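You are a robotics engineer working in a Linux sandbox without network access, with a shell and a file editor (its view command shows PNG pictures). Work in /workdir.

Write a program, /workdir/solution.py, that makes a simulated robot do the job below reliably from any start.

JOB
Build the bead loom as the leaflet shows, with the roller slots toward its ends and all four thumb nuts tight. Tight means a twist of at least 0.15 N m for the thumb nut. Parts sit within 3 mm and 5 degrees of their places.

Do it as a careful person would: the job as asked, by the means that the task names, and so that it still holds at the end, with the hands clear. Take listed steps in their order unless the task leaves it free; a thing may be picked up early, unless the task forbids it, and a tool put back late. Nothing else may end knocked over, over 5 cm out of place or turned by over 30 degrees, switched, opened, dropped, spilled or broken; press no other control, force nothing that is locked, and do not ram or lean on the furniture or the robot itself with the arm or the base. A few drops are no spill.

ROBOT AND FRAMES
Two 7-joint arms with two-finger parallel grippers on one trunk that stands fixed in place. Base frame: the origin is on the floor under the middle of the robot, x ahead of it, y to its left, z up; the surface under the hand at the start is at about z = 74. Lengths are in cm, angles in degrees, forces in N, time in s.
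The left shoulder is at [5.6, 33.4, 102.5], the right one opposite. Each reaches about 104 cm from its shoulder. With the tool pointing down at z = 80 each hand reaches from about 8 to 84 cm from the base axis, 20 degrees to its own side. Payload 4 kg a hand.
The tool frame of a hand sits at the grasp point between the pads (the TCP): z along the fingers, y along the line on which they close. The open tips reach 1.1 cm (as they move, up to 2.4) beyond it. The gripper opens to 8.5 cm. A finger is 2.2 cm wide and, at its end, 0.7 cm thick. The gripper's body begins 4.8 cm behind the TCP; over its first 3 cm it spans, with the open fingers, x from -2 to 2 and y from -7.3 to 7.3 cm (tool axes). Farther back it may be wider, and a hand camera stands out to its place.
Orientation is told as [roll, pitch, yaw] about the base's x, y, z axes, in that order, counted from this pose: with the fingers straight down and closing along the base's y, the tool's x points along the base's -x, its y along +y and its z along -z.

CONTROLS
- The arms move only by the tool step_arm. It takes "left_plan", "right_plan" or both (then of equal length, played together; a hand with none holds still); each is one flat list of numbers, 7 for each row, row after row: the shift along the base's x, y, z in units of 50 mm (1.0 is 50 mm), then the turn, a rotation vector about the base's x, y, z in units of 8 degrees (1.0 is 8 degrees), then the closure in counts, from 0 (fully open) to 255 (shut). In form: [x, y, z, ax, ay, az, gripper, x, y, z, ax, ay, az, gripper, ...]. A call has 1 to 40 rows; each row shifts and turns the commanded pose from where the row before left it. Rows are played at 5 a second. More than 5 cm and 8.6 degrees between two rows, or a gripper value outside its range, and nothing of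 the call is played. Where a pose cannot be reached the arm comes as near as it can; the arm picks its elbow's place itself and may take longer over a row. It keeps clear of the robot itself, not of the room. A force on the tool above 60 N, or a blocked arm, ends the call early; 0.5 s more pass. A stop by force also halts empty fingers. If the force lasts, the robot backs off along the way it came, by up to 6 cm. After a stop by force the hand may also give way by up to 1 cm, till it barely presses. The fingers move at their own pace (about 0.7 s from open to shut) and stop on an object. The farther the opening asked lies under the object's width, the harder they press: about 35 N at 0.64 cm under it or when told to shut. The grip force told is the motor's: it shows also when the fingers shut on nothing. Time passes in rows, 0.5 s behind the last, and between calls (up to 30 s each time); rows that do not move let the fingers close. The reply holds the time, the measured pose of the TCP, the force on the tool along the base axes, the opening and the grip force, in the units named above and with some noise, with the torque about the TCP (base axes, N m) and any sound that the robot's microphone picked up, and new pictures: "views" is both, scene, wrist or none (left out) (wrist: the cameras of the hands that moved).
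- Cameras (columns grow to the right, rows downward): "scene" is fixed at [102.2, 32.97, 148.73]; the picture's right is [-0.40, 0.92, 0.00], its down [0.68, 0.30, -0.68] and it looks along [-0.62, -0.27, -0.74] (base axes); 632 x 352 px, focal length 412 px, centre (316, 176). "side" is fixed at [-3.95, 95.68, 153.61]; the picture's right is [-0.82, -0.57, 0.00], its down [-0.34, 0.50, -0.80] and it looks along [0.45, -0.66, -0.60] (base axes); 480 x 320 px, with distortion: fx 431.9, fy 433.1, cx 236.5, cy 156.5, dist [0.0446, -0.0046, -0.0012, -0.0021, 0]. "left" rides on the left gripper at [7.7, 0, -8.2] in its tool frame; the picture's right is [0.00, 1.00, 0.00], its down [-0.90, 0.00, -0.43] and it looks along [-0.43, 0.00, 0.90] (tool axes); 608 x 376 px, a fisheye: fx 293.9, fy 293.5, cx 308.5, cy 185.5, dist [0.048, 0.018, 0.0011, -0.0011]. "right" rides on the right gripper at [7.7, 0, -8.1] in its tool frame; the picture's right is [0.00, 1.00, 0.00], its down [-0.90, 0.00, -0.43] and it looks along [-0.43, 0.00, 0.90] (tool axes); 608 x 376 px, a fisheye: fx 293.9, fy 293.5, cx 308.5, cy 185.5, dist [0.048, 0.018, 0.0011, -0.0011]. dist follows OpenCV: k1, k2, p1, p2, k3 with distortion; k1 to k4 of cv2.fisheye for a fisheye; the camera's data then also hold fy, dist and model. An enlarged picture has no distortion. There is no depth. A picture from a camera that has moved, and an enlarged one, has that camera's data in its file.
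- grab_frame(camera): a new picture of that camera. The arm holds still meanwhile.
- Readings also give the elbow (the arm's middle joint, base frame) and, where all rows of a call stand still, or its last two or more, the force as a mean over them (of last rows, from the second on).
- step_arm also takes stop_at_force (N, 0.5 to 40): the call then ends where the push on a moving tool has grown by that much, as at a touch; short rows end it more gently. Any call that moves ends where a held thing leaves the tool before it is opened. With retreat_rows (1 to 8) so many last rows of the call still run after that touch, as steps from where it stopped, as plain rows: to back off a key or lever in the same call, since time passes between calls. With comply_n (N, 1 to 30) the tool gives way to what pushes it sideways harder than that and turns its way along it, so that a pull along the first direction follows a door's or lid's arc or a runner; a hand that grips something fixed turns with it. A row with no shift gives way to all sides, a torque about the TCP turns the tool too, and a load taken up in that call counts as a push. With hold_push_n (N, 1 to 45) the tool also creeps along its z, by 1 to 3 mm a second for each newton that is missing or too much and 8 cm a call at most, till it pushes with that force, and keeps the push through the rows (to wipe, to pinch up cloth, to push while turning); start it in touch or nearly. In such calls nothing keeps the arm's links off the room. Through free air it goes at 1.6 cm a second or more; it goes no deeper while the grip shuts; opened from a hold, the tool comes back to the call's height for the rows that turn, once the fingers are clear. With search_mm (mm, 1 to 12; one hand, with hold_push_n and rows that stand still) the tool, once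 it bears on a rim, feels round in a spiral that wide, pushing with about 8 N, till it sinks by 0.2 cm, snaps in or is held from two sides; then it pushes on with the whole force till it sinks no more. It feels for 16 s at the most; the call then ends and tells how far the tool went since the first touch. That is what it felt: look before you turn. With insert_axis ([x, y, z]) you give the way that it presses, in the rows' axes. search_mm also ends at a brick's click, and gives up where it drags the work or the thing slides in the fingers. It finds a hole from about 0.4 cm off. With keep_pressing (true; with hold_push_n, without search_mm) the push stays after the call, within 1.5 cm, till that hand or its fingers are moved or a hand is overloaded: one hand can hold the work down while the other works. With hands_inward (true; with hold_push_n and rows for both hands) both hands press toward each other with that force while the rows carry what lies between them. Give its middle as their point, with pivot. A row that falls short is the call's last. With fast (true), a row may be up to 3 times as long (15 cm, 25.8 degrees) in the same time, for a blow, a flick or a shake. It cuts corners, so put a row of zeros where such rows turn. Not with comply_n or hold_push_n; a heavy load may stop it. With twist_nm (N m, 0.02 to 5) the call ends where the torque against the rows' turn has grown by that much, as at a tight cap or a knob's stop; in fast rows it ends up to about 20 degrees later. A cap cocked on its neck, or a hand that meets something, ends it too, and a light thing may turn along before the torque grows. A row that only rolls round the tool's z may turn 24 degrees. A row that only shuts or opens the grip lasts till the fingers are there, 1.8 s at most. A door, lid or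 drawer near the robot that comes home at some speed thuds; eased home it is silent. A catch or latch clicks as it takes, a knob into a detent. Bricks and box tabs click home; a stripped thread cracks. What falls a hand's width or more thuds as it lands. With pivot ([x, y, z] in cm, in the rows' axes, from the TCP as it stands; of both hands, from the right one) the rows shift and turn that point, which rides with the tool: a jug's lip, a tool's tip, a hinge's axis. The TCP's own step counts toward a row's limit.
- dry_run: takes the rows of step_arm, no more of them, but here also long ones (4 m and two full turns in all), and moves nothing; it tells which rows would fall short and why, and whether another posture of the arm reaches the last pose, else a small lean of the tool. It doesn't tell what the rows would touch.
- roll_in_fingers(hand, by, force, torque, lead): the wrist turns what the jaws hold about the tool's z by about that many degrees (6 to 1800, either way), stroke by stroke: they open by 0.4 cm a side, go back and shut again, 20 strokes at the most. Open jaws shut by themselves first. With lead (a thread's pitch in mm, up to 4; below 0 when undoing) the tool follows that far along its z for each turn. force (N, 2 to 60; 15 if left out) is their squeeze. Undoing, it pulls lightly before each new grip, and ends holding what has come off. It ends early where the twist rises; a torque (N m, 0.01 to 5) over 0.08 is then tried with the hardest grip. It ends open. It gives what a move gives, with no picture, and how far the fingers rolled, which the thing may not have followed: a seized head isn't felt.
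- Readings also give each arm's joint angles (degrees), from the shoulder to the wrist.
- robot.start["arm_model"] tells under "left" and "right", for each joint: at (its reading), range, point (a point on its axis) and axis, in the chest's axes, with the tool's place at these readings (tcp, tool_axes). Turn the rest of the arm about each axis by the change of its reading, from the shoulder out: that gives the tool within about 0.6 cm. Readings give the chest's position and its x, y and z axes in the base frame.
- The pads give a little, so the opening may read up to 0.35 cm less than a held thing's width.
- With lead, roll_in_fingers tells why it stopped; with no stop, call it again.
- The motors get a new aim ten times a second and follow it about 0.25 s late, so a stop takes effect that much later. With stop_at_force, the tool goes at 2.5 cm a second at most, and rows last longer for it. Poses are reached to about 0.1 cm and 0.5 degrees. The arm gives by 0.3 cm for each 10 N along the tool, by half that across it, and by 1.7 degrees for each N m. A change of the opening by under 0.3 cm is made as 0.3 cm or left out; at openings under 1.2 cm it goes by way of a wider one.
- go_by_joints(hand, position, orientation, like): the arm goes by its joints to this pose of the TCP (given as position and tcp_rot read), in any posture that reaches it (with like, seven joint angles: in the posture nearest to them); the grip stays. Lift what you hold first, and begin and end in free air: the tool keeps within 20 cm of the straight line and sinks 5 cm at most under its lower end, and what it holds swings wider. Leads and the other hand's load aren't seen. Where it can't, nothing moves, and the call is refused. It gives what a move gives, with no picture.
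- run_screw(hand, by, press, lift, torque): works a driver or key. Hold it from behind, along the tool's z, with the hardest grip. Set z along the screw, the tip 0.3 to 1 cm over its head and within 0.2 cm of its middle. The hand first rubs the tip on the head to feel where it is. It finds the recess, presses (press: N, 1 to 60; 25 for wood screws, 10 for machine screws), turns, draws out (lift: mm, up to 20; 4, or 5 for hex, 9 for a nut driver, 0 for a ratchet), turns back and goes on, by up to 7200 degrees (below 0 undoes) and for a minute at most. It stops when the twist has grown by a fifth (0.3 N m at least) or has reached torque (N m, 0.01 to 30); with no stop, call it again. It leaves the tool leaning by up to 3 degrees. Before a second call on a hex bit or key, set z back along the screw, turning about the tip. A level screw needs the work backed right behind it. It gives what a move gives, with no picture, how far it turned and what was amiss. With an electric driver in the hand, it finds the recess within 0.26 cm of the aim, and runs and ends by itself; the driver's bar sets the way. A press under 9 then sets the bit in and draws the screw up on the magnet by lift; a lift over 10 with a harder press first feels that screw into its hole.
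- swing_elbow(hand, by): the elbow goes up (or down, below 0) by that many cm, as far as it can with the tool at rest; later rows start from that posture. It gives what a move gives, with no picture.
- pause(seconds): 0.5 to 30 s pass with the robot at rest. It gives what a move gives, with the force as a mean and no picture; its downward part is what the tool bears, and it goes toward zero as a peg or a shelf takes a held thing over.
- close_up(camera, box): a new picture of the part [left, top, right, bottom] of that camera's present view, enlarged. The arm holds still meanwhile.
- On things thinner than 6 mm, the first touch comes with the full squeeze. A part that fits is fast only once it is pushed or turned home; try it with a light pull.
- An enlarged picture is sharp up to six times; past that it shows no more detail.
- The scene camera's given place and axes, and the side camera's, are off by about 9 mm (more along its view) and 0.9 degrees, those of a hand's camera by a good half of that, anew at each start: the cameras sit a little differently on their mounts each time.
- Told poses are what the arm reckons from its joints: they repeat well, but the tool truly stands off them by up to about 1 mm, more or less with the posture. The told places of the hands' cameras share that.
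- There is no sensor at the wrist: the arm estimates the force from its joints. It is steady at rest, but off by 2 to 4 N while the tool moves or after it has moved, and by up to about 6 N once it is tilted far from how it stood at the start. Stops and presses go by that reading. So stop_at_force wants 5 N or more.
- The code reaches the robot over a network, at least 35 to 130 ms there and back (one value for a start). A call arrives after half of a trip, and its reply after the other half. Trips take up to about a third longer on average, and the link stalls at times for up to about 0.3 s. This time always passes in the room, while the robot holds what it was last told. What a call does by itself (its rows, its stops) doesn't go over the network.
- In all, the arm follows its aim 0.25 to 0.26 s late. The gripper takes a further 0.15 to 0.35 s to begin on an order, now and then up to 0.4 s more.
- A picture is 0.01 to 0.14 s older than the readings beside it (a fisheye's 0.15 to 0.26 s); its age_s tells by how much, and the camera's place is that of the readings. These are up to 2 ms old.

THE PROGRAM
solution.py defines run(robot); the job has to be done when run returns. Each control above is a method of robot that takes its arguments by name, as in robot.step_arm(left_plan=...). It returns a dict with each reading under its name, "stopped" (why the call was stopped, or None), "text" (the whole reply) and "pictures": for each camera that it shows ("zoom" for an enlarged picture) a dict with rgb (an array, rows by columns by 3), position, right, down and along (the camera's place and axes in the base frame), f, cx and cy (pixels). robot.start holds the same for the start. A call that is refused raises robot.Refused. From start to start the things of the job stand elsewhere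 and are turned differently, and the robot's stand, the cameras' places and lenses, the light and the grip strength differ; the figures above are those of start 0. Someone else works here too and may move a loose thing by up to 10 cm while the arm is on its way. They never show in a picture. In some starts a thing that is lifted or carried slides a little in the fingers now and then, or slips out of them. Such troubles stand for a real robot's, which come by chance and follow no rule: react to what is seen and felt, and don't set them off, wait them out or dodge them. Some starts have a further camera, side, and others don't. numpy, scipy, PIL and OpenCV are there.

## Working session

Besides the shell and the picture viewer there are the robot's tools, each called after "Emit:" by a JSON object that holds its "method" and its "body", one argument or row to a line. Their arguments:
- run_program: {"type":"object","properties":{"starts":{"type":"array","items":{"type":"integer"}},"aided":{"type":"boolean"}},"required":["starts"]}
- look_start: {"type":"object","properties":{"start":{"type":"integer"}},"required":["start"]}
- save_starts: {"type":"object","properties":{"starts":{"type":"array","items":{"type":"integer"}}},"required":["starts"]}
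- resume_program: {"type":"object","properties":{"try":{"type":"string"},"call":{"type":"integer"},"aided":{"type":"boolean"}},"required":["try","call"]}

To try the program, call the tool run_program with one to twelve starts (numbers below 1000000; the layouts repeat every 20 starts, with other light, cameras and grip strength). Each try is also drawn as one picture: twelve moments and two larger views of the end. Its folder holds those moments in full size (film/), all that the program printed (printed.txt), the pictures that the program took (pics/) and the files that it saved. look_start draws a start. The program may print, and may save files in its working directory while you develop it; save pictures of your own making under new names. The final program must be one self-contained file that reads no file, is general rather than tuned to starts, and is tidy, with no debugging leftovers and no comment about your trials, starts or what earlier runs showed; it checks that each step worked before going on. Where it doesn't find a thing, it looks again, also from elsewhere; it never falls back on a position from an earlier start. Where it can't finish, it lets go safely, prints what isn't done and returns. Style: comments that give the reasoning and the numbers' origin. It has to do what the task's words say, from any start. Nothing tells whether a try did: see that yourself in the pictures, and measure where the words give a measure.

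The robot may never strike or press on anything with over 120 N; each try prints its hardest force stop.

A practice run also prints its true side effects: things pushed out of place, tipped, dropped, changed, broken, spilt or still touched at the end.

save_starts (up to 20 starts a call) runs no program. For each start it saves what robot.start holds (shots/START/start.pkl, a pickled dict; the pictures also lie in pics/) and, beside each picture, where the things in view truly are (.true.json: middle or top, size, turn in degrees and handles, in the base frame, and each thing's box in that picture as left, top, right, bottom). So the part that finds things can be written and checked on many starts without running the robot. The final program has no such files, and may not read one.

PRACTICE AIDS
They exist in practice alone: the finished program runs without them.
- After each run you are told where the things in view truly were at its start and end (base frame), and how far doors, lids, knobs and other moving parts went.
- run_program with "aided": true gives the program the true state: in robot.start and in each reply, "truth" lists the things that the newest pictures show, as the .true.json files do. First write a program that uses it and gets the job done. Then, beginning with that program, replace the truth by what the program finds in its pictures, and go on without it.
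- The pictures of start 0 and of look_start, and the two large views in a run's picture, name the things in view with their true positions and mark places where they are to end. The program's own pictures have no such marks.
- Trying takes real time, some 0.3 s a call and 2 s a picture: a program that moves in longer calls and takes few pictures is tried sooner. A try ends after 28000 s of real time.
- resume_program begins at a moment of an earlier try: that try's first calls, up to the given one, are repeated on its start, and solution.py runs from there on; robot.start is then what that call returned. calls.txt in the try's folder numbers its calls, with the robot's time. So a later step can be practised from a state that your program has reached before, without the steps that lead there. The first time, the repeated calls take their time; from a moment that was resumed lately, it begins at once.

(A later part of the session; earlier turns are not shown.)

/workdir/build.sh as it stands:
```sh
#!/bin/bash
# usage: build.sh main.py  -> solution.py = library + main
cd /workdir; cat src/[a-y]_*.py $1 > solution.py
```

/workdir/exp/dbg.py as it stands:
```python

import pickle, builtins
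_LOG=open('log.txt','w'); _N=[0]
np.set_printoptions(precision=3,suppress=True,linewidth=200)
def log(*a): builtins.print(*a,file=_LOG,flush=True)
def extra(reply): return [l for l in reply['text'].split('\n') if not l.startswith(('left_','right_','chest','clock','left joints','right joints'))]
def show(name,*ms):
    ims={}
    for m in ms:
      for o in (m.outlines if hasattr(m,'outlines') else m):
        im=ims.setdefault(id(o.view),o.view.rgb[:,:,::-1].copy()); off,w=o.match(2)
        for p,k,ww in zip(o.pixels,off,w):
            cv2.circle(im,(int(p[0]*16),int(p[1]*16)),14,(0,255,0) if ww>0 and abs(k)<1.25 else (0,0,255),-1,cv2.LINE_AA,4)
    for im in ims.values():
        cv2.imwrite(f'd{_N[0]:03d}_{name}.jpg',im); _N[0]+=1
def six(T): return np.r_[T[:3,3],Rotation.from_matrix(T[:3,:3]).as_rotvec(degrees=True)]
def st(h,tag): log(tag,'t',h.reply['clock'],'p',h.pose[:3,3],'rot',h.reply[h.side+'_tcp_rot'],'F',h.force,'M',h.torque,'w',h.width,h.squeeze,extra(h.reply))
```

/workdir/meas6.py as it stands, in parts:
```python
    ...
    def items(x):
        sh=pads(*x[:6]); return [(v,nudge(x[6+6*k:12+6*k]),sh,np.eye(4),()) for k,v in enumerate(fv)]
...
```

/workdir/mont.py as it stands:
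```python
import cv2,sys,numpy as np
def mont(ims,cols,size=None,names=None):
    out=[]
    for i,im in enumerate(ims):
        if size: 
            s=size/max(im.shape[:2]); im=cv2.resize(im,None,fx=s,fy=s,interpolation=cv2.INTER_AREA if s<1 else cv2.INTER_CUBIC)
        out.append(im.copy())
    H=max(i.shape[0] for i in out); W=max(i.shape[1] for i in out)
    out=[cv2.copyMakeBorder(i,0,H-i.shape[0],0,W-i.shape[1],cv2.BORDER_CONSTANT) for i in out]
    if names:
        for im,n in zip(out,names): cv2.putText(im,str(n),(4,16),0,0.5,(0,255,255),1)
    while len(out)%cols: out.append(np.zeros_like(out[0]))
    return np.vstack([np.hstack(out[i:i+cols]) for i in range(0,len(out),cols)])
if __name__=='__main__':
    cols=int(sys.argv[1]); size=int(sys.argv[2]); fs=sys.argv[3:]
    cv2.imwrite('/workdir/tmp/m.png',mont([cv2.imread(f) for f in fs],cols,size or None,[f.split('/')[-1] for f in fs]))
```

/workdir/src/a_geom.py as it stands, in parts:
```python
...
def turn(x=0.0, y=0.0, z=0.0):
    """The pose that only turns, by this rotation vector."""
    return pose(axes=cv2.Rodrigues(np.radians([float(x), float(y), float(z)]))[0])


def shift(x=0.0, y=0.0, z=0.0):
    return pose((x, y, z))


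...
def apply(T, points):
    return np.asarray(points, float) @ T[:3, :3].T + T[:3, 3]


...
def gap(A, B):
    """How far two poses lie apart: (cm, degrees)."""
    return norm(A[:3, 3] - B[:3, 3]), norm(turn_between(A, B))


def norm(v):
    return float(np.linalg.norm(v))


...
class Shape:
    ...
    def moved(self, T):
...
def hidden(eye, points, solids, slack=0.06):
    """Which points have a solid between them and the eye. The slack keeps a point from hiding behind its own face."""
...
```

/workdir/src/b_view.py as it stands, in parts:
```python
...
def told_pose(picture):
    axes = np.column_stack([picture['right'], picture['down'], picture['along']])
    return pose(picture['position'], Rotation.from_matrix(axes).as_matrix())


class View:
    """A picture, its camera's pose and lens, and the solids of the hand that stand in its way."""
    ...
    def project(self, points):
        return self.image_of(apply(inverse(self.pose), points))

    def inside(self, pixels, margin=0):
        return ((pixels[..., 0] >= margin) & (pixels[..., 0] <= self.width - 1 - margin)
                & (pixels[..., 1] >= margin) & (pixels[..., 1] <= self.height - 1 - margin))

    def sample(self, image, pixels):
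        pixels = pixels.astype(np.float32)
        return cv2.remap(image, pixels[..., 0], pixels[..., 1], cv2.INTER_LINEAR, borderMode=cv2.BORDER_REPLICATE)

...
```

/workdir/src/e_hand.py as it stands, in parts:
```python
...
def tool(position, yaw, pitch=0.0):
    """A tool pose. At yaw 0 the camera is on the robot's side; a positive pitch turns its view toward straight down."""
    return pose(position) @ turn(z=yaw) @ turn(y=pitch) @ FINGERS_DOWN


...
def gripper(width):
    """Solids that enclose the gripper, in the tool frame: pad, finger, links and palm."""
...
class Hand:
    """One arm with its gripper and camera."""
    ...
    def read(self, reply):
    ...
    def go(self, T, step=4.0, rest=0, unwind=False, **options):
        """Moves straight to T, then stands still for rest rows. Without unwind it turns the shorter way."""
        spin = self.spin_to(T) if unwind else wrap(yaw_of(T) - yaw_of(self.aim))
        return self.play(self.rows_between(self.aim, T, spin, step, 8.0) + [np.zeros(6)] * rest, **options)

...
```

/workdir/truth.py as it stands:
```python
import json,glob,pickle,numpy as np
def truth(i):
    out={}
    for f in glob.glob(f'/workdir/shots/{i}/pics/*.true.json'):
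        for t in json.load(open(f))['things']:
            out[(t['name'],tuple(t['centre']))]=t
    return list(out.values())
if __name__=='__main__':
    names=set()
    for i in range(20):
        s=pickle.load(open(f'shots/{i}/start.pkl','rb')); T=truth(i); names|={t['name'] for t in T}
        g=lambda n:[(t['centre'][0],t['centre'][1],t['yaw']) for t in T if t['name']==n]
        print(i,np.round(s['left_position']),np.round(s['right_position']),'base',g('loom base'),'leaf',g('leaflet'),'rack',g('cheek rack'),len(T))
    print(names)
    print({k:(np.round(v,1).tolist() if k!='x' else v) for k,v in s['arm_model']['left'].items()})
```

View /workdir/tmp/m.png

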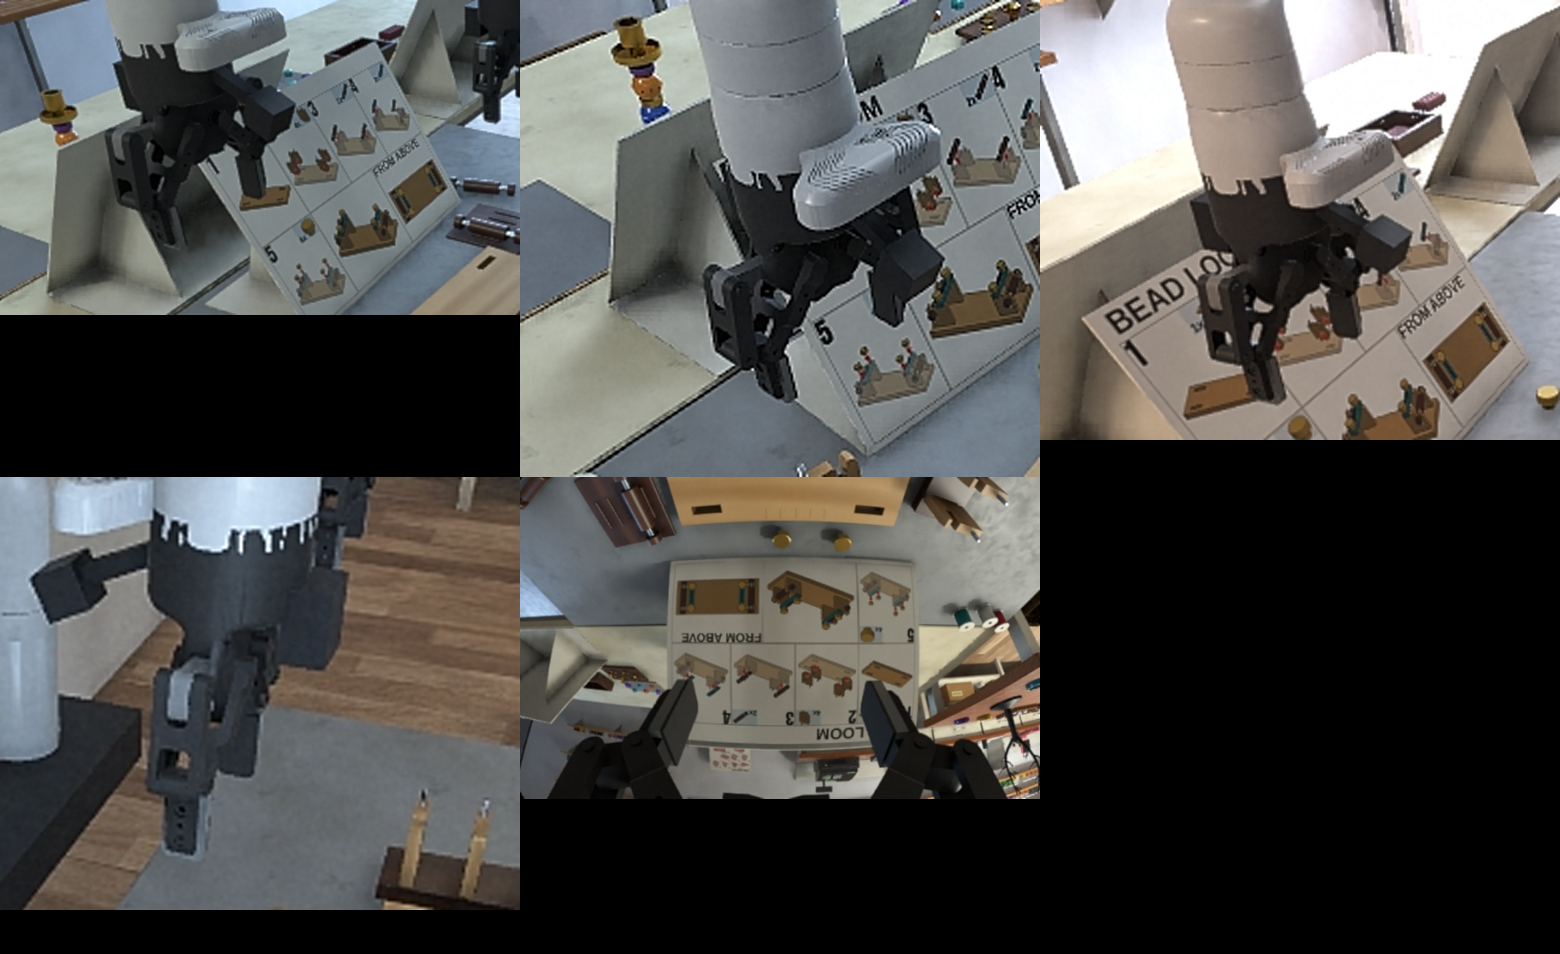

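```bash
cd /workdir && cat > exp/s1.py <<'E'
def run(robot):
    hs=[Hand(robot,s) for s in('right','left')]
    out=[]
    def snap(h):
        p=robot.grab_frame(camera=h.side)['pictures'][h.side]
        out.append(dict(pic=p,side=h.side,pose=h.pose,camera=h.camera,width=h.width))
    for h in hs:
        h.closure=255
        h.go(shift(z=108-h.aim[2,3])@h.aim)
        h.go(tool((36,32*h.sign,108),0,15),rest=1); snap(h)
    for h in hs:
        for p,pitch in (((50,8*h.sign,107),15),((60,32*h.sign,106),10)):
            h.go(tool(p,0,pitch),rest=1); snap(h); log(gap(h.pose,tool(p,0,pitch)),h.joints)
        h.go(tool((36,32*h.sign,108),0,15))
    pickle.dump(out,open('views.pkl','wb'))
E
./build.sh "exp/dbg.py exp/s1.py"
```

```text
(no output)
```

Emit:
{"method": "run_program", "body": {
  "starts": [0,1,2,3,4,5,6,7,8,9],
  "aided": true
}}

```text
start 0: the program ran to its end; ended at 22 s after 16 calls; force stops 0; side effects: none; picture: runs/013_start0/film.png
truly, at the start (base frame, cm): loom base middle [59.2, 7.7, 75.0], turned 90.0 degrees; loom cheek middle [44.1, 31.5, 79.0], turned -98.0 degrees; loom cheek middle [49.6, 30.7, 79.0], turned -98.0 degrees; loom cheek middle [55.2, 29.9, 79.0], turned -98.0 degrees; loom cheek middle [60.7, 29.2, 79.0], turned -98.0 degrees; warp roller middle [61.8, -12.9, 75.8], turned -85.0 degrees; warp comb middle [40.7, 8.0, 74.9], turned -61.0 degrees; warp roller middle [54.4, -29.1, 75.2], turned -160.0 degrees; warp comb middle [44.7, -13.4, 74.9], turned 78.0 degrees; thumb nut middle [51.8, 38.8, 75.0], turned -146.0 degrees; thumb nut middle [69.4, 15.9, 75.0], turned 61.0 degrees; thumb nut middle [45.6, -4.4, 75.0], turned -65.0 degrees; thumb nut middle [69.1, 6.8, 75.0], turned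 139.0 degrees; cheek rack middle [52.4, 30.3, 74.8], turned -98.0 degrees; roller rest middle [62.1, -15.9, 74.5], turned -85.0 degrees
truly, at the end (base frame, cm): loom base middle [59.2, 7.7, 75.0], turned 90.0 degrees; loom cheek middle [44.1, 31.5, 79.0], turned -98.0 degrees; loom cheek middle [49.6, 30.7, 79.0], turned -98.0 degrees; loom cheek middle [55.2, 29.9, 79.0], turned -98.0 degrees; loom cheek middle [60.7, 29.2, 79.0], turned -98.0 degrees; warp roller middle [61.8, -12.9, 75.8], turned -85.0 degrees; warp comb middle [40.7, 8.0, 74.9], turned -61.0 degrees; warp roller middle [54.4, -29.1, 75.2], turned -160.0 degrees; warp comb middle [44.7, -13.4, 74.9], turned 78.0 degrees; thumb nut middle [51.8, 38.8, 75.0], turned -146.0 degrees; thumb nut middle [69.4, 15.9, 75.0], turned 61.0 degrees; thumb nut middle [45.6, -4.4, 75.0], turned -65.0 degrees; thumb nut middle [69.1, 6.8, 75.0], turned 139.0 degrees; cheek rack middle [52.4, 30.3, 74.8], turned -98.0 degrees

start 1: the program ran to its end; ended at 22 s after 16 calls; force stops 0; side effects: none; picture: runs/013_start1/film.png
truly, at the start (base frame, cm): loom base middle [62.2, 1.3, 75.0], turned -100.0 degrees; loom cheek middle [51.2, 31.5, 79.0], turned -106.0 degrees; loom cheek middle [56.5, 30.0, 79.0], turned -106.0 degrees; loom cheek middle [61.9, 28.4, 79.0], turned -106.0 degrees; loom cheek middle [67.3, 26.8, 79.0], turned -106.0 degrees; warp roller middle [72.0, -22.4, 75.8], turned -9.0 degrees; warp comb middle [48.0, -18.9, 74.9], turned -36.0 degrees; warp roller middle [69.9, -37.4, 75.5], turned 172.0 degrees; warp comb middle [54.5, -41.1, 74.9], turned -168.0 degrees; thumb nut middle [48.1, -7.1, 75.0], turned -22.0 degrees; thumb nut middle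 [74.6, 22.5, 75.0], turned 129.0 degrees; thumb nut middle [74.3, -4.1, 75.0], turned -163.0 degrees; thumb nut middle [44.3, -29.6, 75.0], turned -171.0 degrees; cheek rack middle [59.2, 29.2, 74.8], turned -106.0 degrees; roller rest middle [67.0, -26.5, 74.5], turned -90.0 degrees
truly, at the end (base frame, cm): loom base middle [62.2, 1.3, 75.0], turned -100.0 degrees; loom cheek middle [51.2, 31.5, 79.0], turned -106.0 degrees; loom cheek middle [56.5, 30.0, 79.0], turned -106.0 degrees; loom cheek middle [61.9, 28.4, 79.0], turned -106.0 degrees; loom cheek middle [67.3, 26.8, 79.0], turned -106.0 degrees; warp roller middle [72.0, -22.4, 75.8], turned -9.0 degrees; warp comb middle [48.0, -18.9, 74.9], turned -36.0 degrees; warp roller middle [69.9, -37.4, 75.5], turned 172.0 degrees; warp comb middle [54.5, -41.1, 74.9], turned -168.0 degrees; thumb nut middle [48.1, -7.1, 75.0], turned -22.0 degrees; thumb nut middle [74.6, 22.5, 75.0], turned 129.0 degrees; thumb nut middle [74.3, -4.1, 75.0], turned -163.0 degrees; thumb nut middle [44.3, -29.6, 75.0], turned -171.0 degrees; cheek rack middle [59.2, 29.2, 74.8], turned -106.0 degrees

start 2: the program ran to its end; ended at 21 s after 16 calls; force stops 0; side effects: none; picture: runs/013_start2/film.png
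truly, at the start (base frame, cm): loom base middle [51.5, 9.0, 75.0], turned -90.0 degrees; loom cheek middle [48.2, 37.1, 79.0], turned -88.0 degrees; loom cheek middle [53.7, 37.3, 79.0], turned -88.0 degrees; loom cheek middle [59.3, 37.6, 79.0], turned -88.0 degrees; loom cheek middle [64.9, 37.8, 79.0], turned -88.0 degrees; warp roller middle [38.6, 7.3, 75.2], turned 157.0 degrees; warp comb middle [39.5, -5.6, 74.9], turned 21.0 degrees; warp roller middle [50.1, -31.1, 75.2], turned -127.0 degrees; warp comb middle [38.0, -23.5, 74.9], turned 86.0 degrees; thumb nut middle [31.3, 2.4, 75.0], turned 126.0 degrees; thumb nut middle [49.3, 28.1, 75.0], turned 139.0 degrees; thumb nut middle [39.5, 23.0, 75.0], turned 123.0 degrees; thumb nut middle [61.7, 7.8, 75.0], turned 39.0 degrees; roller rest middle [56.0, -19.0, 74.5], turned -99.0 degrees; cheek rack middle [56.5, 37.5, 74.8], turned -88.0 degrees; leaflet middle [76.2, 7.7, 87.3], turned -90.0 degrees
truly, at the end (base frame, cm): loom base middle [51.5, 9.0, 75.0], turned -90.0 degrees; loom cheek middle [48.2, 37.1, 79.0], turned -88.0 degrees; loom cheek middle [53.7, 37.3, 79.0], turned -88.0 degrees; loom cheek middle [59.3, 37.6, 79.0], turned -88.0 degrees; loom cheek middle [64.9, 37.8, 79.0], turned -88.0 degrees; warp roller middle [38.6, 7.3, 75.2], turned 157.0 degrees; warp comb middle [39.5, -5.6, 74.9], turned 21.0 degrees; warp roller middle [50.1, -31.1, 75.2], turned -127.0 degrees; warp comb middle [38.0, -23.5, 74.9], turned 86.0 degrees; thumb nut middle [31.3, 2.4, 75.0], turned 126.0 degrees; thumb nut middle [49.3, 28.1, 75.0], turned 139.0 degrees; thumb nut middle [39.5, 23.0, 75.0], turned 123.0 degrees; thumb nut middle [61.7, 7.8, 75.0], turned 39.0 degrees; cheek rack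 middle [56.5, 37.5, 74.8], turned -88.0 degrees; roller rest middle [56.0, -19.0, 74.5], turned -99.0 degrees

start 3: the program ran to its end; ended at 21 s after 16 calls; force stops 0; side effects: none; picture: runs/013_start3/film.png
truly, at the start (base frame, cm): loom base middle [46.5, 4.0, 75.0], turned -90.0 degrees; loom cheek middle [35.7, 33.4, 79.0], turned -86.0 degrees; loom cheek middle [41.3, 33.7, 79.0], turned -86.0 degrees; loom cheek middle [46.9, 34.1, 79.0], turned -86.0 degrees; loom cheek middle [52.5, 34.5, 79.0], turned -86.0 degrees; warp roller middle [55.7, -1.1, 75.2], turned -3.0 degrees; warp comb middle [31.8, -14.0, 74.9], turned -3.0 degrees; warp roller middle [48.2, -37.2, 75.2], turned -106.0 degrees; warp comb middle [33.2, -31.8, 74.9], turned 156.0 degrees; thumb nut middle [39.4, -15.8, 75.0], turned -101.0 degrees; thumb nut middle [34.5, 6.9, 75.0], turned 61.0 degrees; thumb nut middle [32.7, -4.4, 75.0], turned 37.0 degrees; thumb nut middle [26.8, -3.5, 75.0], turned -145.0 degrees; roller rest middle [52.0, -21.5, 74.5], turned -90.0 degrees; leaflet middle [69.7, 12.9, 87.3], turned -89.0 degrees; cheek rack middle [44.1, 33.9, 74.8], turned -86.0 degrees
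truly, at the end (base frame, cm): loom base middle [46.5, 4.0, 75.0], turned -90.0 degrees; loom cheek middle [35.7, 33.4, 79.0], turned -86.0 degrees; loom cheek middle [41.3, 33.7, 79.0], turned -86.0 degrees; loom cheek middle [46.9, 34.1, 79.0], turned -86.0 degrees; loom cheek middle [52.5, 34.5, 79.0], turned -86.0 degrees; warp roller middle [55.7, -1.1, 75.2], turned -3.0 degrees; warp comb middle [31.8, -14.0, 74.9], turned -3.0 degrees; warp roller middle [48.2, -37.2, 75.2], turned -106.0 degrees; warp comb middle [33.2, -31.8, 74.9], turned 156.0 degrees; thumb nut middle [39.4, -15.8, 75.0], turned -101.0 degrees; thumb nut middle [34.5, 6.9, 75.0], turned 61.0 degrees; thumb nut middle [32.7, -4.4, 75.0], turned 37.0 degrees; thumb nut middle [26.8, -3.5, 75.0], turned -145.0 degrees; cheek rack middle [44.1, 33.9, 74.8], turned -86.0 degrees; roller rest middle [52.0, -21.5, 74.5], turned -90.0 degrees

start 4: the program ran to its end; ended at 21 s after 16 calls; force stops 0; side effects: none; picture: runs/013_start4/film.png
truly, at the start (base frame, cm): loom base middle [61.5, -1.0, 75.0], turned -90.0 degrees; loom cheek middle [51.6, 22.8, 79.0], turned -87.0 degrees; loom cheek middle [57.2, 23.2, 79.0], turned -87.0 degrees; loom cheek middle [62.8, 23.5, 79.0], turned -87.0 degrees; loom cheek middle [68.4, 23.8, 79.0], turned -87.0 degrees; warp roller middle [68.0, -17.7, 75.2], turned 86.0 degrees; warp comb middle [45.8, -21.0, 74.9], turned -110.0 degrees; warp roller middle [59.9, -38.9, 75.2], turned 98.0 degrees; warp comb middle [56.3, -27.3, 74.9], turned 9.0 degrees; thumb nut middle [59.7, 30.7, 75.0], turned -89.0 degrees; thumb nut middle [44.7, 7.3, 75.0], turned 160.0 degrees; thumb nut middle [48.2, -5.5, 75.0],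 turned -8.0 degrees; thumb nut middle [50.1, 2.6, 75.0], turned -111.0 degrees; cheek rack middle [60.0, 23.3, 74.8], turned -87.0 degrees; roller rest middle [67.0, -26.5, 74.5], turned -90.0 degrees
truly, at the end (base frame, cm): loom base middle [61.5, -1.0, 75.0], turned -90.0 degrees; loom cheek middle [51.6, 22.8, 79.0], turned -87.0 degrees; loom cheek middle [57.2, 23.2, 79.0], turned -87.0 degrees; loom cheek middle [62.8, 23.5, 79.0], turned -87.0 degrees; loom cheek middle [68.4, 23.8, 79.0], turned -87.0 degrees; warp roller middle [68.0, -17.7, 75.2], turned 86.0 degrees; warp comb middle [45.8, -21.0, 74.9], turned -110.0 degrees; warp roller middle [59.9, -38.9, 75.2], turned 98.0 degrees; warp comb middle [56.3, -27.3, 74.9], turned 9.0 degrees; thumb nut middle [59.7, 30.7, 75.0], turned -89.0 degrees; thumb nut middle [44.7, 7.3, 75.0], turned 160.0 degrees; thumb nut middle [48.2, -5.5, 75.0], turned -8.0 degrees; thumb nut middle [50.1, 2.6, 75.0], turned -111.0 degrees; cheek rack middle [60.0, 23.3, 74.8], turned -87.0 degrees

start 5: the program ran to its end; ended at 22 s after 16 calls; force stops 0; side effects: none; picture: runs/013_start5/film.png
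truly, at the start (base frame, cm): loom base middle [59.0, -0.8, 75.0], turned -113.0 degrees; loom cheek middle [49.7, 24.3, 79.0], turned -87.0 degrees; loom cheek middle [55.3, 24.6, 79.0], turned -87.0 degrees; loom cheek middle [60.9, 24.9, 79.0], turned -87.0 degrees; loom cheek middle [66.5, 25.2, 79.0], turned -87.0 degrees; warp roller middle [54.0, -38.0, 75.2], turned 62.0 degrees; warp comb middle [42.5, -19.2, 74.9], turned 11.0 degrees; warp roller middle [79.8, -31.5, 75.2], turned 44.0 degrees; warp comb middle [40.4, -32.5, 74.9], turned -176.0 degrees; thumb nut middle [39.4, 11.9, 75.0], turned 66.0 degrees; thumb nut middle [41.0, 20.9, 75.0], turned -169.0 degrees; thumb nut middle [36.7, -8.2, 75.0], turned -98.0 degrees; thumb nut middle [43.9, -9.6, 75.0], turned -7.0 degrees; cheek rack middle [58.1, 24.7, 74.8], turned -87.0 degrees; roller rest middle [62.0, -26.5, 74.5], turned -90.0 degrees; leaflet middle [82.9, -1.0, 87.3], turned -90.0 degrees
truly, at the end (base frame, cm): loom base middle [59.0, -0.8, 75.0], turned -113.0 degrees; loom cheek middle [49.7, 24.3, 79.0], turned -87.0 degrees; loom cheek middle [55.3, 24.6, 79.0], turned -87.0 degrees; loom cheek middle [60.9, 24.9, 79.0], turned -87.0 degrees; loom cheek middle [66.5, 25.2, 79.0], turned -87.0 degrees; warp roller middle [54.0, -38.0, 75.2], turned 62.0 degrees; warp comb middle [42.5, -19.2, 74.9], turned 11.0 degrees; warp roller middle [79.8, -31.5, 75.2], turned 44.0 degrees; warp comb middle [40.4, -32.5, 74.9], turned -176.0 degrees; thumb nut middle [39.4, 11.9, 75.0], turned 66.0 degrees; thumb nut middle [41.0, 20.9, 75.0], turned -169.0 degrees; thumb nut middle [36.7, -8.2, 75.0], turned -98.0 degrees; thumb nut middle [43.9, -9.6, 75.0], turned -7.0 degrees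; cheek rack middle [58.1, 24.7, 74.8], turned -87.0 degrees; roller rest middle [62.0, -26.5, 74.5], turned -90.0 degrees

start 6: the program ran to its end; ended at 21 s after 16 calls; force stops 0; side effects: none; picture: runs/013_start6/film.png
truly, at the start (base frame, cm): loom base middle [48.3, 0.6, 75.0], turned -88.0 degrees; loom cheek middle [34.3, 29.1, 79.0], turned -95.0 degrees; loom cheek middle [39.9, 28.6, 79.0], turned -95.0 degrees; loom cheek middle [45.5, 28.1, 79.0], turned -95.0 degrees; loom cheek middle [51.0, 27.6, 79.0], turned -95.0 degrees; warp roller middle [58.0, -2.0, 75.2], turned -2.0 degrees; warp comb middle [31.6, -8.7, 74.9], turned -116.0 degrees; warp roller middle [44.9, -22.7, 75.8], turned 4.0 degrees; warp comb middle [36.9, -33.7, 74.9], turned -135.0 degrees; thumb nut middle [29.8, -0.2, 75.0], turned -161.0 degrees; thumb nut middle [33.4, 11.2, 75.0], turned -164.0 degrees; thumb nut middle [49.9, -36.0, 75.0], turned 75.0 degrees; thumb nut middle [26.8, 5.9, 75.0], turned 148.0 degrees; leaflet middle [71.1, -1.3, 87.3], turned -90.0 degrees; roller rest middle [50.8, -23.8, 74.5], turned -103.0 degrees; cheek rack middle [42.7, 28.3, 74.8], turned -95.0 degrees
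truly, at the end (base frame, cm): loom base middle [48.3, 0.6, 75.0], turned -88.0 degrees; loom cheek middle [34.3, 29.1, 79.0], turned -95.0 degrees; loom cheek middle [39.9, 28.6, 79.0], turned -95.0 degrees; loom cheek middle [45.5, 28.1, 79.0], turned -95.0 degrees; loom cheek middle [51.0, 27.6, 79.0], turned -95.0 degrees; warp roller middle [58.0, -2.0, 75.2], turned -2.0 degrees; warp comb middle [31.6, -8.7, 74.9], turned -116.0 degrees; warp roller middle [44.9, -22.7, 75.8], turned 4.0 degrees; warp comb middle [36.9, -33.7, 74.9], turned -135.0 degrees; thumb nut middle [29.8, -0.2, 75.0], turned -161.0 degrees; thumb nut middle [33.4, 11.2, 75.0], turned -164.0 degrees; thumb nut middle [49.9, -36.0, 75.0], turned 75.0 degrees; thumb nut middle [26.8, 5.9, 75.0], turned 148.0 degrees; cheek rack middle [42.7, 28.3, 74.8], turned -95.0 degrees; roller rest middle [50.8, -23.8, 74.5], turned -103.0 degrees

start 7: the program ran to its end; ended at 21 s after 16 calls; force stops 0; side effects: none; picture: runs/013_start7/film.png
truly, at the start (base frame, cm): loom base middle [50.4, -2.8, 75.0], turned -90.0 degrees; loom cheek middle [48.0, 30.2, 79.0], turned -100.0 degrees; loom cheek middle [53.6, 29.3, 79.0], turned -100.0 degrees; loom cheek middle [59.1, 28.3, 79.0], turned -100.0 degrees; loom cheek middle [64.6, 27.4, 79.0], turned -100.0 degrees; warp roller middle [56.9, -39.7, 75.2], turned -112.0 degrees; warp comb middle [60.6, -5.9, 74.9], turned 171.0 degrees; warp roller middle [39.7, -36.2, 75.2], turned -164.0 degrees; warp comb middle [35.5, -3.2, 74.9], turned -100.0 degrees; thumb nut middle [34.4, 17.0, 75.0], turned 144.0 degrees; thumb nut middle [33.0, 5.5, 75.0], turned 31.0 degrees; thumb nut middle [46.7, -25.6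, 75.0], turned -95.0 degrees; thumb nut middle [37.4, -25.6, 75.0], turned 39.0 degrees; cheek rack middle [56.3, 28.8, 74.8], turned -100.0 degrees; roller rest middle [57.0, -26.5, 74.5], turned -90.0 degrees; thread spool middle [82.0, 39.0, 76.2], turned -180.0 degrees
truly, at the end (base frame, cm): loom base middle [50.4, -2.8, 75.0], turned -90.0 degrees; loom cheek middle [48.0, 30.2, 79.0], turned -100.0 degrees; loom cheek middle [53.6, 29.3, 79.0], turned -100.0 degrees; loom cheek middle [59.1, 28.3, 79.0], turned -100.0 degrees; loom cheek middle [64.6, 27.4, 79.0], turned -100.0 degrees; warp roller middle [56.9, -39.7, 75.2], turned -112.0 degrees; warp comb middle [60.6, -5.9, 74.9], turned 171.0 degrees; warp roller middle [39.7, -36.2, 75.2], turned -164.0 degrees; warp comb middle [35.5, -3.2, 74.9], turned -100.0 degrees; thumb nut middle [34.4, 17.0, 75.0], turned 144.0 degrees; thumb nut middle [33.0, 5.5, 75.0], turned 31.0 degrees; thumb nut middle [46.7, -25.6, 75.0], turned -95.0 degrees; thumb nut middle [37.4, -25.6, 75.0], turned 39.0 degrees; cheek rack middle [56.3, 28.8, 74.8], turned -100.0 degrees; roller rest middle [57.0, -26.5, 74.5], turned -90.0 degrees

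start 8: the program ran to its end; ended at 22 s after 16 calls; force stops 0; side effects: none; picture: runs/013_start8/film.png
truly, at the start (base frame, cm): loom base middle [45.3, 6.9, 75.0], turned 86.0 degrees; loom cheek middle [38.6, 35.6, 79.0], turned -76.0 degrees; loom cheek middle [44.0, 37.0, 79.0], turned -76.0 degrees; loom cheek middle [49.5, 38.4, 79.0], turned -76.0 degrees; loom cheek middle [54.9, 39.7, 79.0], turned -76.0 degrees; warp roller middle [52.9, -13.3, 75.8], turned -89.0 degrees; warp comb middle [36.5, -11.3, 74.9], turned -91.0 degrees; warp roller middle [61.4, -26.7, 75.2], turned 105.0 degrees; warp comb middle [37.2, -22.4, 74.9], turned -11.0 degrees; thumb nut middle [27.1, 23.4, 75.0], turned -85.0 degrees; thumb nut middle [32.5, 11.3, 75.0], turned -1.0 degrees; thumb nut middle [32.1, 4.1, 75.0], turned 67.0 degrees; thumb nut middle [27.4, -16.0, 75.0], turned -4.0 degrees; roller rest middle [53.0, -16.3, 74.5], turned -89.0 degrees; leaflet middle [71.6, 0.0, 87.3], turned -89.0 degrees; cheek rack middle [46.8, 37.7, 74.8], turned -76.0 degrees
truly, at the end (base frame, cm): loom base middle [45.3, 6.9, 75.0], turned 86.0 degrees; loom cheek middle [38.6, 35.6, 79.0], turned -76.0 degrees; loom cheek middle [44.0, 37.0, 79.0], turned -76.0 degrees; loom cheek middle [49.5, 38.4, 79.0], turned -76.0 degrees; loom cheek middle [54.9, 39.7, 79.0], turned -76.0 degrees; warp roller middle [52.9, -13.3, 75.8], turned -89.0 degrees; warp comb middle [36.5, -11.3, 74.9], turned -91.0 degrees; warp roller middle [61.4, -26.7, 75.2], turned 105.0 degrees; warp comb middle [37.2, -22.4, 74.9], turned -11.0 degrees; thumb nut middle [27.1, 23.4, 75.0], turned -85.0 degrees; thumb nut middle [32.5, 11.3, 75.0], turned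 -1.0 degrees; thumb nut middle [32.1, 4.1, 75.0], turned 67.0 degrees; thumb nut middle [27.4, -16.0, 75.0], turned -4.0 degrees; cheek rack middle [46.8, 37.7, 74.8], turned -76.0 degrees; roller rest middle [53.0, -16.3, 74.5], turned -89.0 degrees

start 9: the program ran to its end; ended at 22 s after 16 calls; force stops 0; side effects: none; picture: runs/013_start9/film.png
truly, at the start (base frame, cm): loom base middle [44.0, 12.2, 75.0], turned 98.0 degrees; loom cheek middle [43.0, 39.0, 79.0], turned -100.0 degrees; loom cheek middle [48.5, 38.0, 79.0], turned -100.0 degrees; loom cheek middle [54.0, 36.9, 79.0], turned -100.0 degrees; loom cheek middle [59.5, 35.9, 79.0], turned -100.0 degrees; warp roller middle [36.1, -29.7, 75.2], turned 93.0 degrees; warp comb middle [56.5, -28.4, 74.9], turned -100.0 degrees; warp roller middle [37.0, -13.9, 75.2], turned -90.0 degrees; warp comb middle [31.2, -7.8, 74.9], turned -73.0 degrees; thumb nut middle [30.7, 35.3, 75.0], turned -41.0 degrees; thumb nut middle [29.1, 21.7, 75.0], turned 113.0 degrees; thumb nut middle [56.2, 8.8, 75.0], turned -113.0 degrees; thumb nut middle [30.1, 2.5, 75.0], turned 143.0 degrees; cheek rack middle [51.3, 37.4, 74.8], turned -100.0 degrees; roller rest middle [52.0, -16.5, 74.5], turned -90.0 degrees; thread spool middle [77.0, 49.0, 76.2], turned 180.0 degrees
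truly, at the end (base frame, cm): loom base middle [44.0, 12.2, 75.0], turned 98.0 degrees; loom cheek middle [43.0, 39.0, 79.0], turned -100.0 degrees; loom cheek middle [48.5, 38.0, 79.0], turned -100.0 degrees; loom cheek middle [54.0, 36.9, 79.0], turned -100.0 degrees; loom cheek middle [59.5, 35.9, 79.0], turned -100.0 degrees; warp roller middle [36.1, -29.7, 75.2], turned 93.0 degrees; warp comb middle [56.5, -28.4, 74.9], turned -100.0 degrees; warp roller middle [37.0, -13.9, 75.2], turned -90.0 degrees; warp comb middle [31.2, -7.8, 74.9], turned -73.0 degrees; thumb nut middle [30.7, 35.3, 75.0], turned -41.0 degrees; thumb nut middle [29.1, 21.7, 75.0], turned 113.0 degrees; thumb nut middle [56.2, 8.8, 75.0], turned -113.0 degrees; thumb nut middle [30.1, 2.5, 75.0], turned 143.0 degrees; cheek rack middle [51.3, 37.4, 74.8], turned -100.0 degrees; roller rest middle [52.0, -16.5, 74.5], turned -90.0 degrees
```

```bash
cd /workdir && python - <<'E'
import cv2,pickle
from mont import mont
ims=[]
for i in (1,3):
    ims+=[v['pic']['rgb'][:,:,::-1] for v in pickle.load(open(f'/workdir/runs/013_start{i}/views.pkl','rb'))]
cv2.imwrite('/workdir/tmp/m.png',mont(ims,3))
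E
cat runs/013_start1/log.txt
```

```text
(0.06164414002968989, 0.19911611868999213) [  6.   48.4 -60.1  47.   29.7 110.4 131. ]
(0.08062257748298356, 0.15320888058922782) [-16.3  50.6 -59.2  41.9  39.1 111.3 159.2]
(0.04472135954999484, 0.19911611868999213) [ 11.4  43.  -38.1  47.5  15.2 107.2 139.6]
(0.07549834435270471, 0.14142134726243125) [-10.9  45.7 -35.9  42.   22.8 107.4 167. ]
```

View /workdir/tmp/m.png

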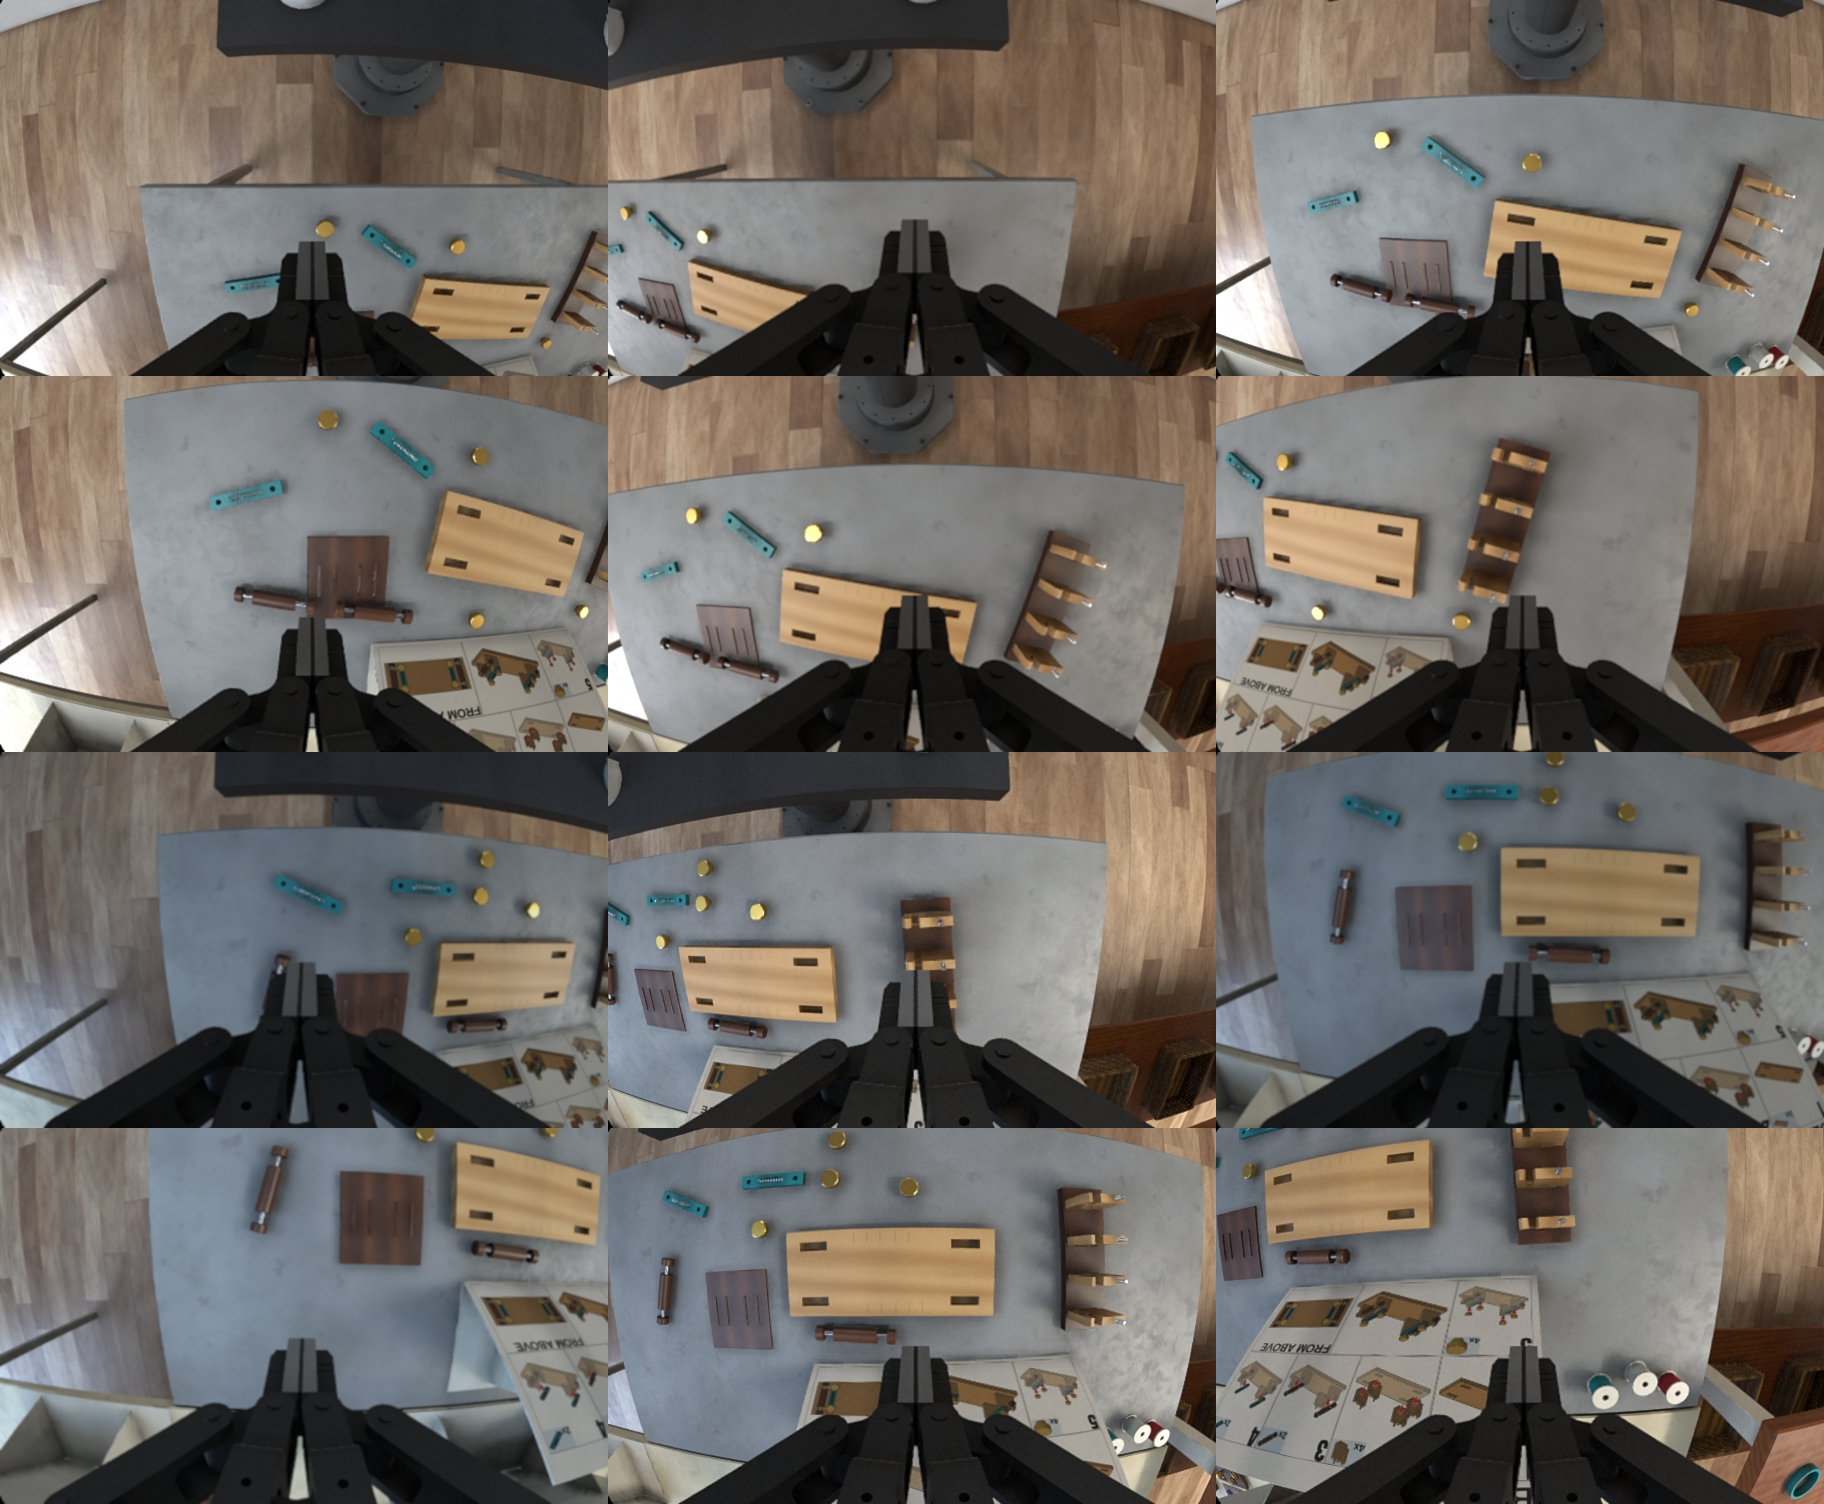

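```bash
cd /workdir && cat > dv.py <<'E'
import glob,pickle,os,numpy as np,cv2,time
from mont import mont
from truth import truth
g={}
exec(compile(''.join(open(f).read() for f in sorted(glob.glob('/workdir/src/[a-y]_*.py'))),'src','exec'),g)
globals().update({k:v for k,v in g.items() if not k.startswith('__')})
np.set_printoptions(precision=2,suppress=True,linewidth=200)
def views_of(i,run='013'):
    return [View(v['pic'],v['pose']@v['camera'],gripper(v['width']).moved(v['pose']).solids) for v in pickle.load(open(f'/workdir/runs/{run}_start{i}/views.pkl','rb'))]
def six(T): return np.r_[T[:3,3],Rotation.from_matrix(T[:3,:3]).as_rotvec(degrees=True)]
E
cat > m7.py <<'E'
from dv import *
ims=[]
for i,k in ((3,5),(6,5),(8,5)):
    t=[t for t in truth(i) if t['name']=='leaflet'][0]
    if i==3: print(t)
    L=shift(*t['centre'][:2],74)@turn(z=t['yaw']+90)@shift(-9.65)@turn(y=30)
    v=views_of(i)[k]
    u,w=np.meshgrid(np.arange(24,-24,-.08),np.arange(33,-2,-.08))
    im=v.sample(v.rgb[:,:,::-1],v.project(apply(L,np.dstack([0*u,u,w]))))
    ims.append(im)
s=pickle.load(open('shots/10/start.pkl','rb')); 
for i in (10,8,2):
    s=pickle.load(open(f'shots/{i}/start.pkl','rb')); t=[t for t in truth(i) if t['name']=='leaflet'][0]
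    L=shift(*t['centre'][:2],74)@turn(z=t['yaw']+90)@shift(-9.65)@turn(y=30)
    p=s['pictures']['scene']; v=View(p,told_pose(p)); ims.append(v.sample(v.rgb[:,:,::-1],v.project(apply(L,np.dstack([0*u,u,w])))))
for im in ims:
    for y in range(-20,21,10): cv2.line(im,(int((24-y)/.08),0),(int((24-y)/.08),12),(0,0,255),1)
    for z in range(0,31,5): cv2.line(im,(0,int((33-z)/.08)),(12,int((33-z)/.08)),(0,0,255),1)
cv2.imwrite('tmp/m.png',mont(ims,3))
# colours
import collections
st=collections.defaultdict(list)
for i in range(10):
  for v in views_of(i):
    rgb=cv2.GaussianBlur(v.rgb.astype(np.float32),(0,0),1)+4
    for t in truth(i):
        n=t['name']; T=shift(*t['centre'])@turn(z=t['yaw'])
        P={'thumb nut':[(0,0,1)],'warp comb':[(0,3,.2),(0,-3,.2)],'warp roller':[(0,0,.3),(0,2,.3)],'loom base':[(0,0,1),(5,0,1)],'loom cheek':[(-.3,0,1.5)],'roller rest':[(-4,0,.1)]}.get(n)
        if not P: continue
        P=apply(T,P); px=v.project(P); ok=v.inside(px,4)&~hidden(v.eye,P,v.blockers)&(np.linalg.norm(P-v.eye,axis=1)<55)
        for c in v.sample(rgb,px[None])[0][ok]: st[n].append([np.log(c[0]/c[1]),np.log(c[1]/c[2]),c[1]])
    c=rgb.reshape(-1,3); u=np.log(c[:,0]/c[:,1]); w=np.log(c[:,1]/c[:,2]); m=(abs(u)<.15)&(abs(w)<.15)&(c[:,1]>70)
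    st['grey'].append([np.median(u[m]),np.median(w[m]),np.median(c[m,1])])
for n,a in st.items(): print(n,len(a),*[np.percentile(np.array(a)[:,k],[2,10,50,90,98]) for k in range(3)])
E
python m7.py
```

```text
{'name': 'leaflet', 'centre': [69.7, 12.9, 87.3], 'size': [42.0, 19.3, 26.5], 'yaw': -89.0, 'tilt': 0, 'foot_top_z': [74.0, 100.5], 'box': [50, 195, 441, 462]}
warp comb 123 [-1.19 -1.05 -0.85 -0.43 -0.21] [-0.15 -0.13 -0.09 -0.03 -0.  ] [ 82.39  89.87 109.   130.04 153.99]
thumb nut 123 [-0.01  0.07  0.17  0.21  0.23] [0.1  0.34 0.6  0.67 0.72] [ 69.39  85.6  106.2  196.22 248.09]
grey 60 [-0.07 -0.07 -0.03  0.    0.04] [-0.07 -0.05 -0.02  0.02  0.05] [101.31 108.03 129.22 142.01 149.59]
loom base 79 [0.11 0.13 0.17 0.2  0.22] [0.2  0.22 0.29 0.35 0.4 ] [113.73 130.71 153.85 172.61 186.12]
loom cheek 102 [0.08 0.14 0.2  0.26 0.27] [0.14 0.21 0.32 0.4  0.46] [ 72.31  83.67 119.09 153.41 174.79]
warp roller 95 [0.11 0.15 0.21 0.32 0.34] [-0.03  0.03  0.09  0.17  0.22] [ 40.81  50.15  65.29  88.77 111.92]
roller rest 27 [0.06 0.1  0.19 0.27 0.3 ] [-0.05 -0.02  0.04  0.14  0.19] [41.38 47.15 65.76 83.46 87.4 ]
```

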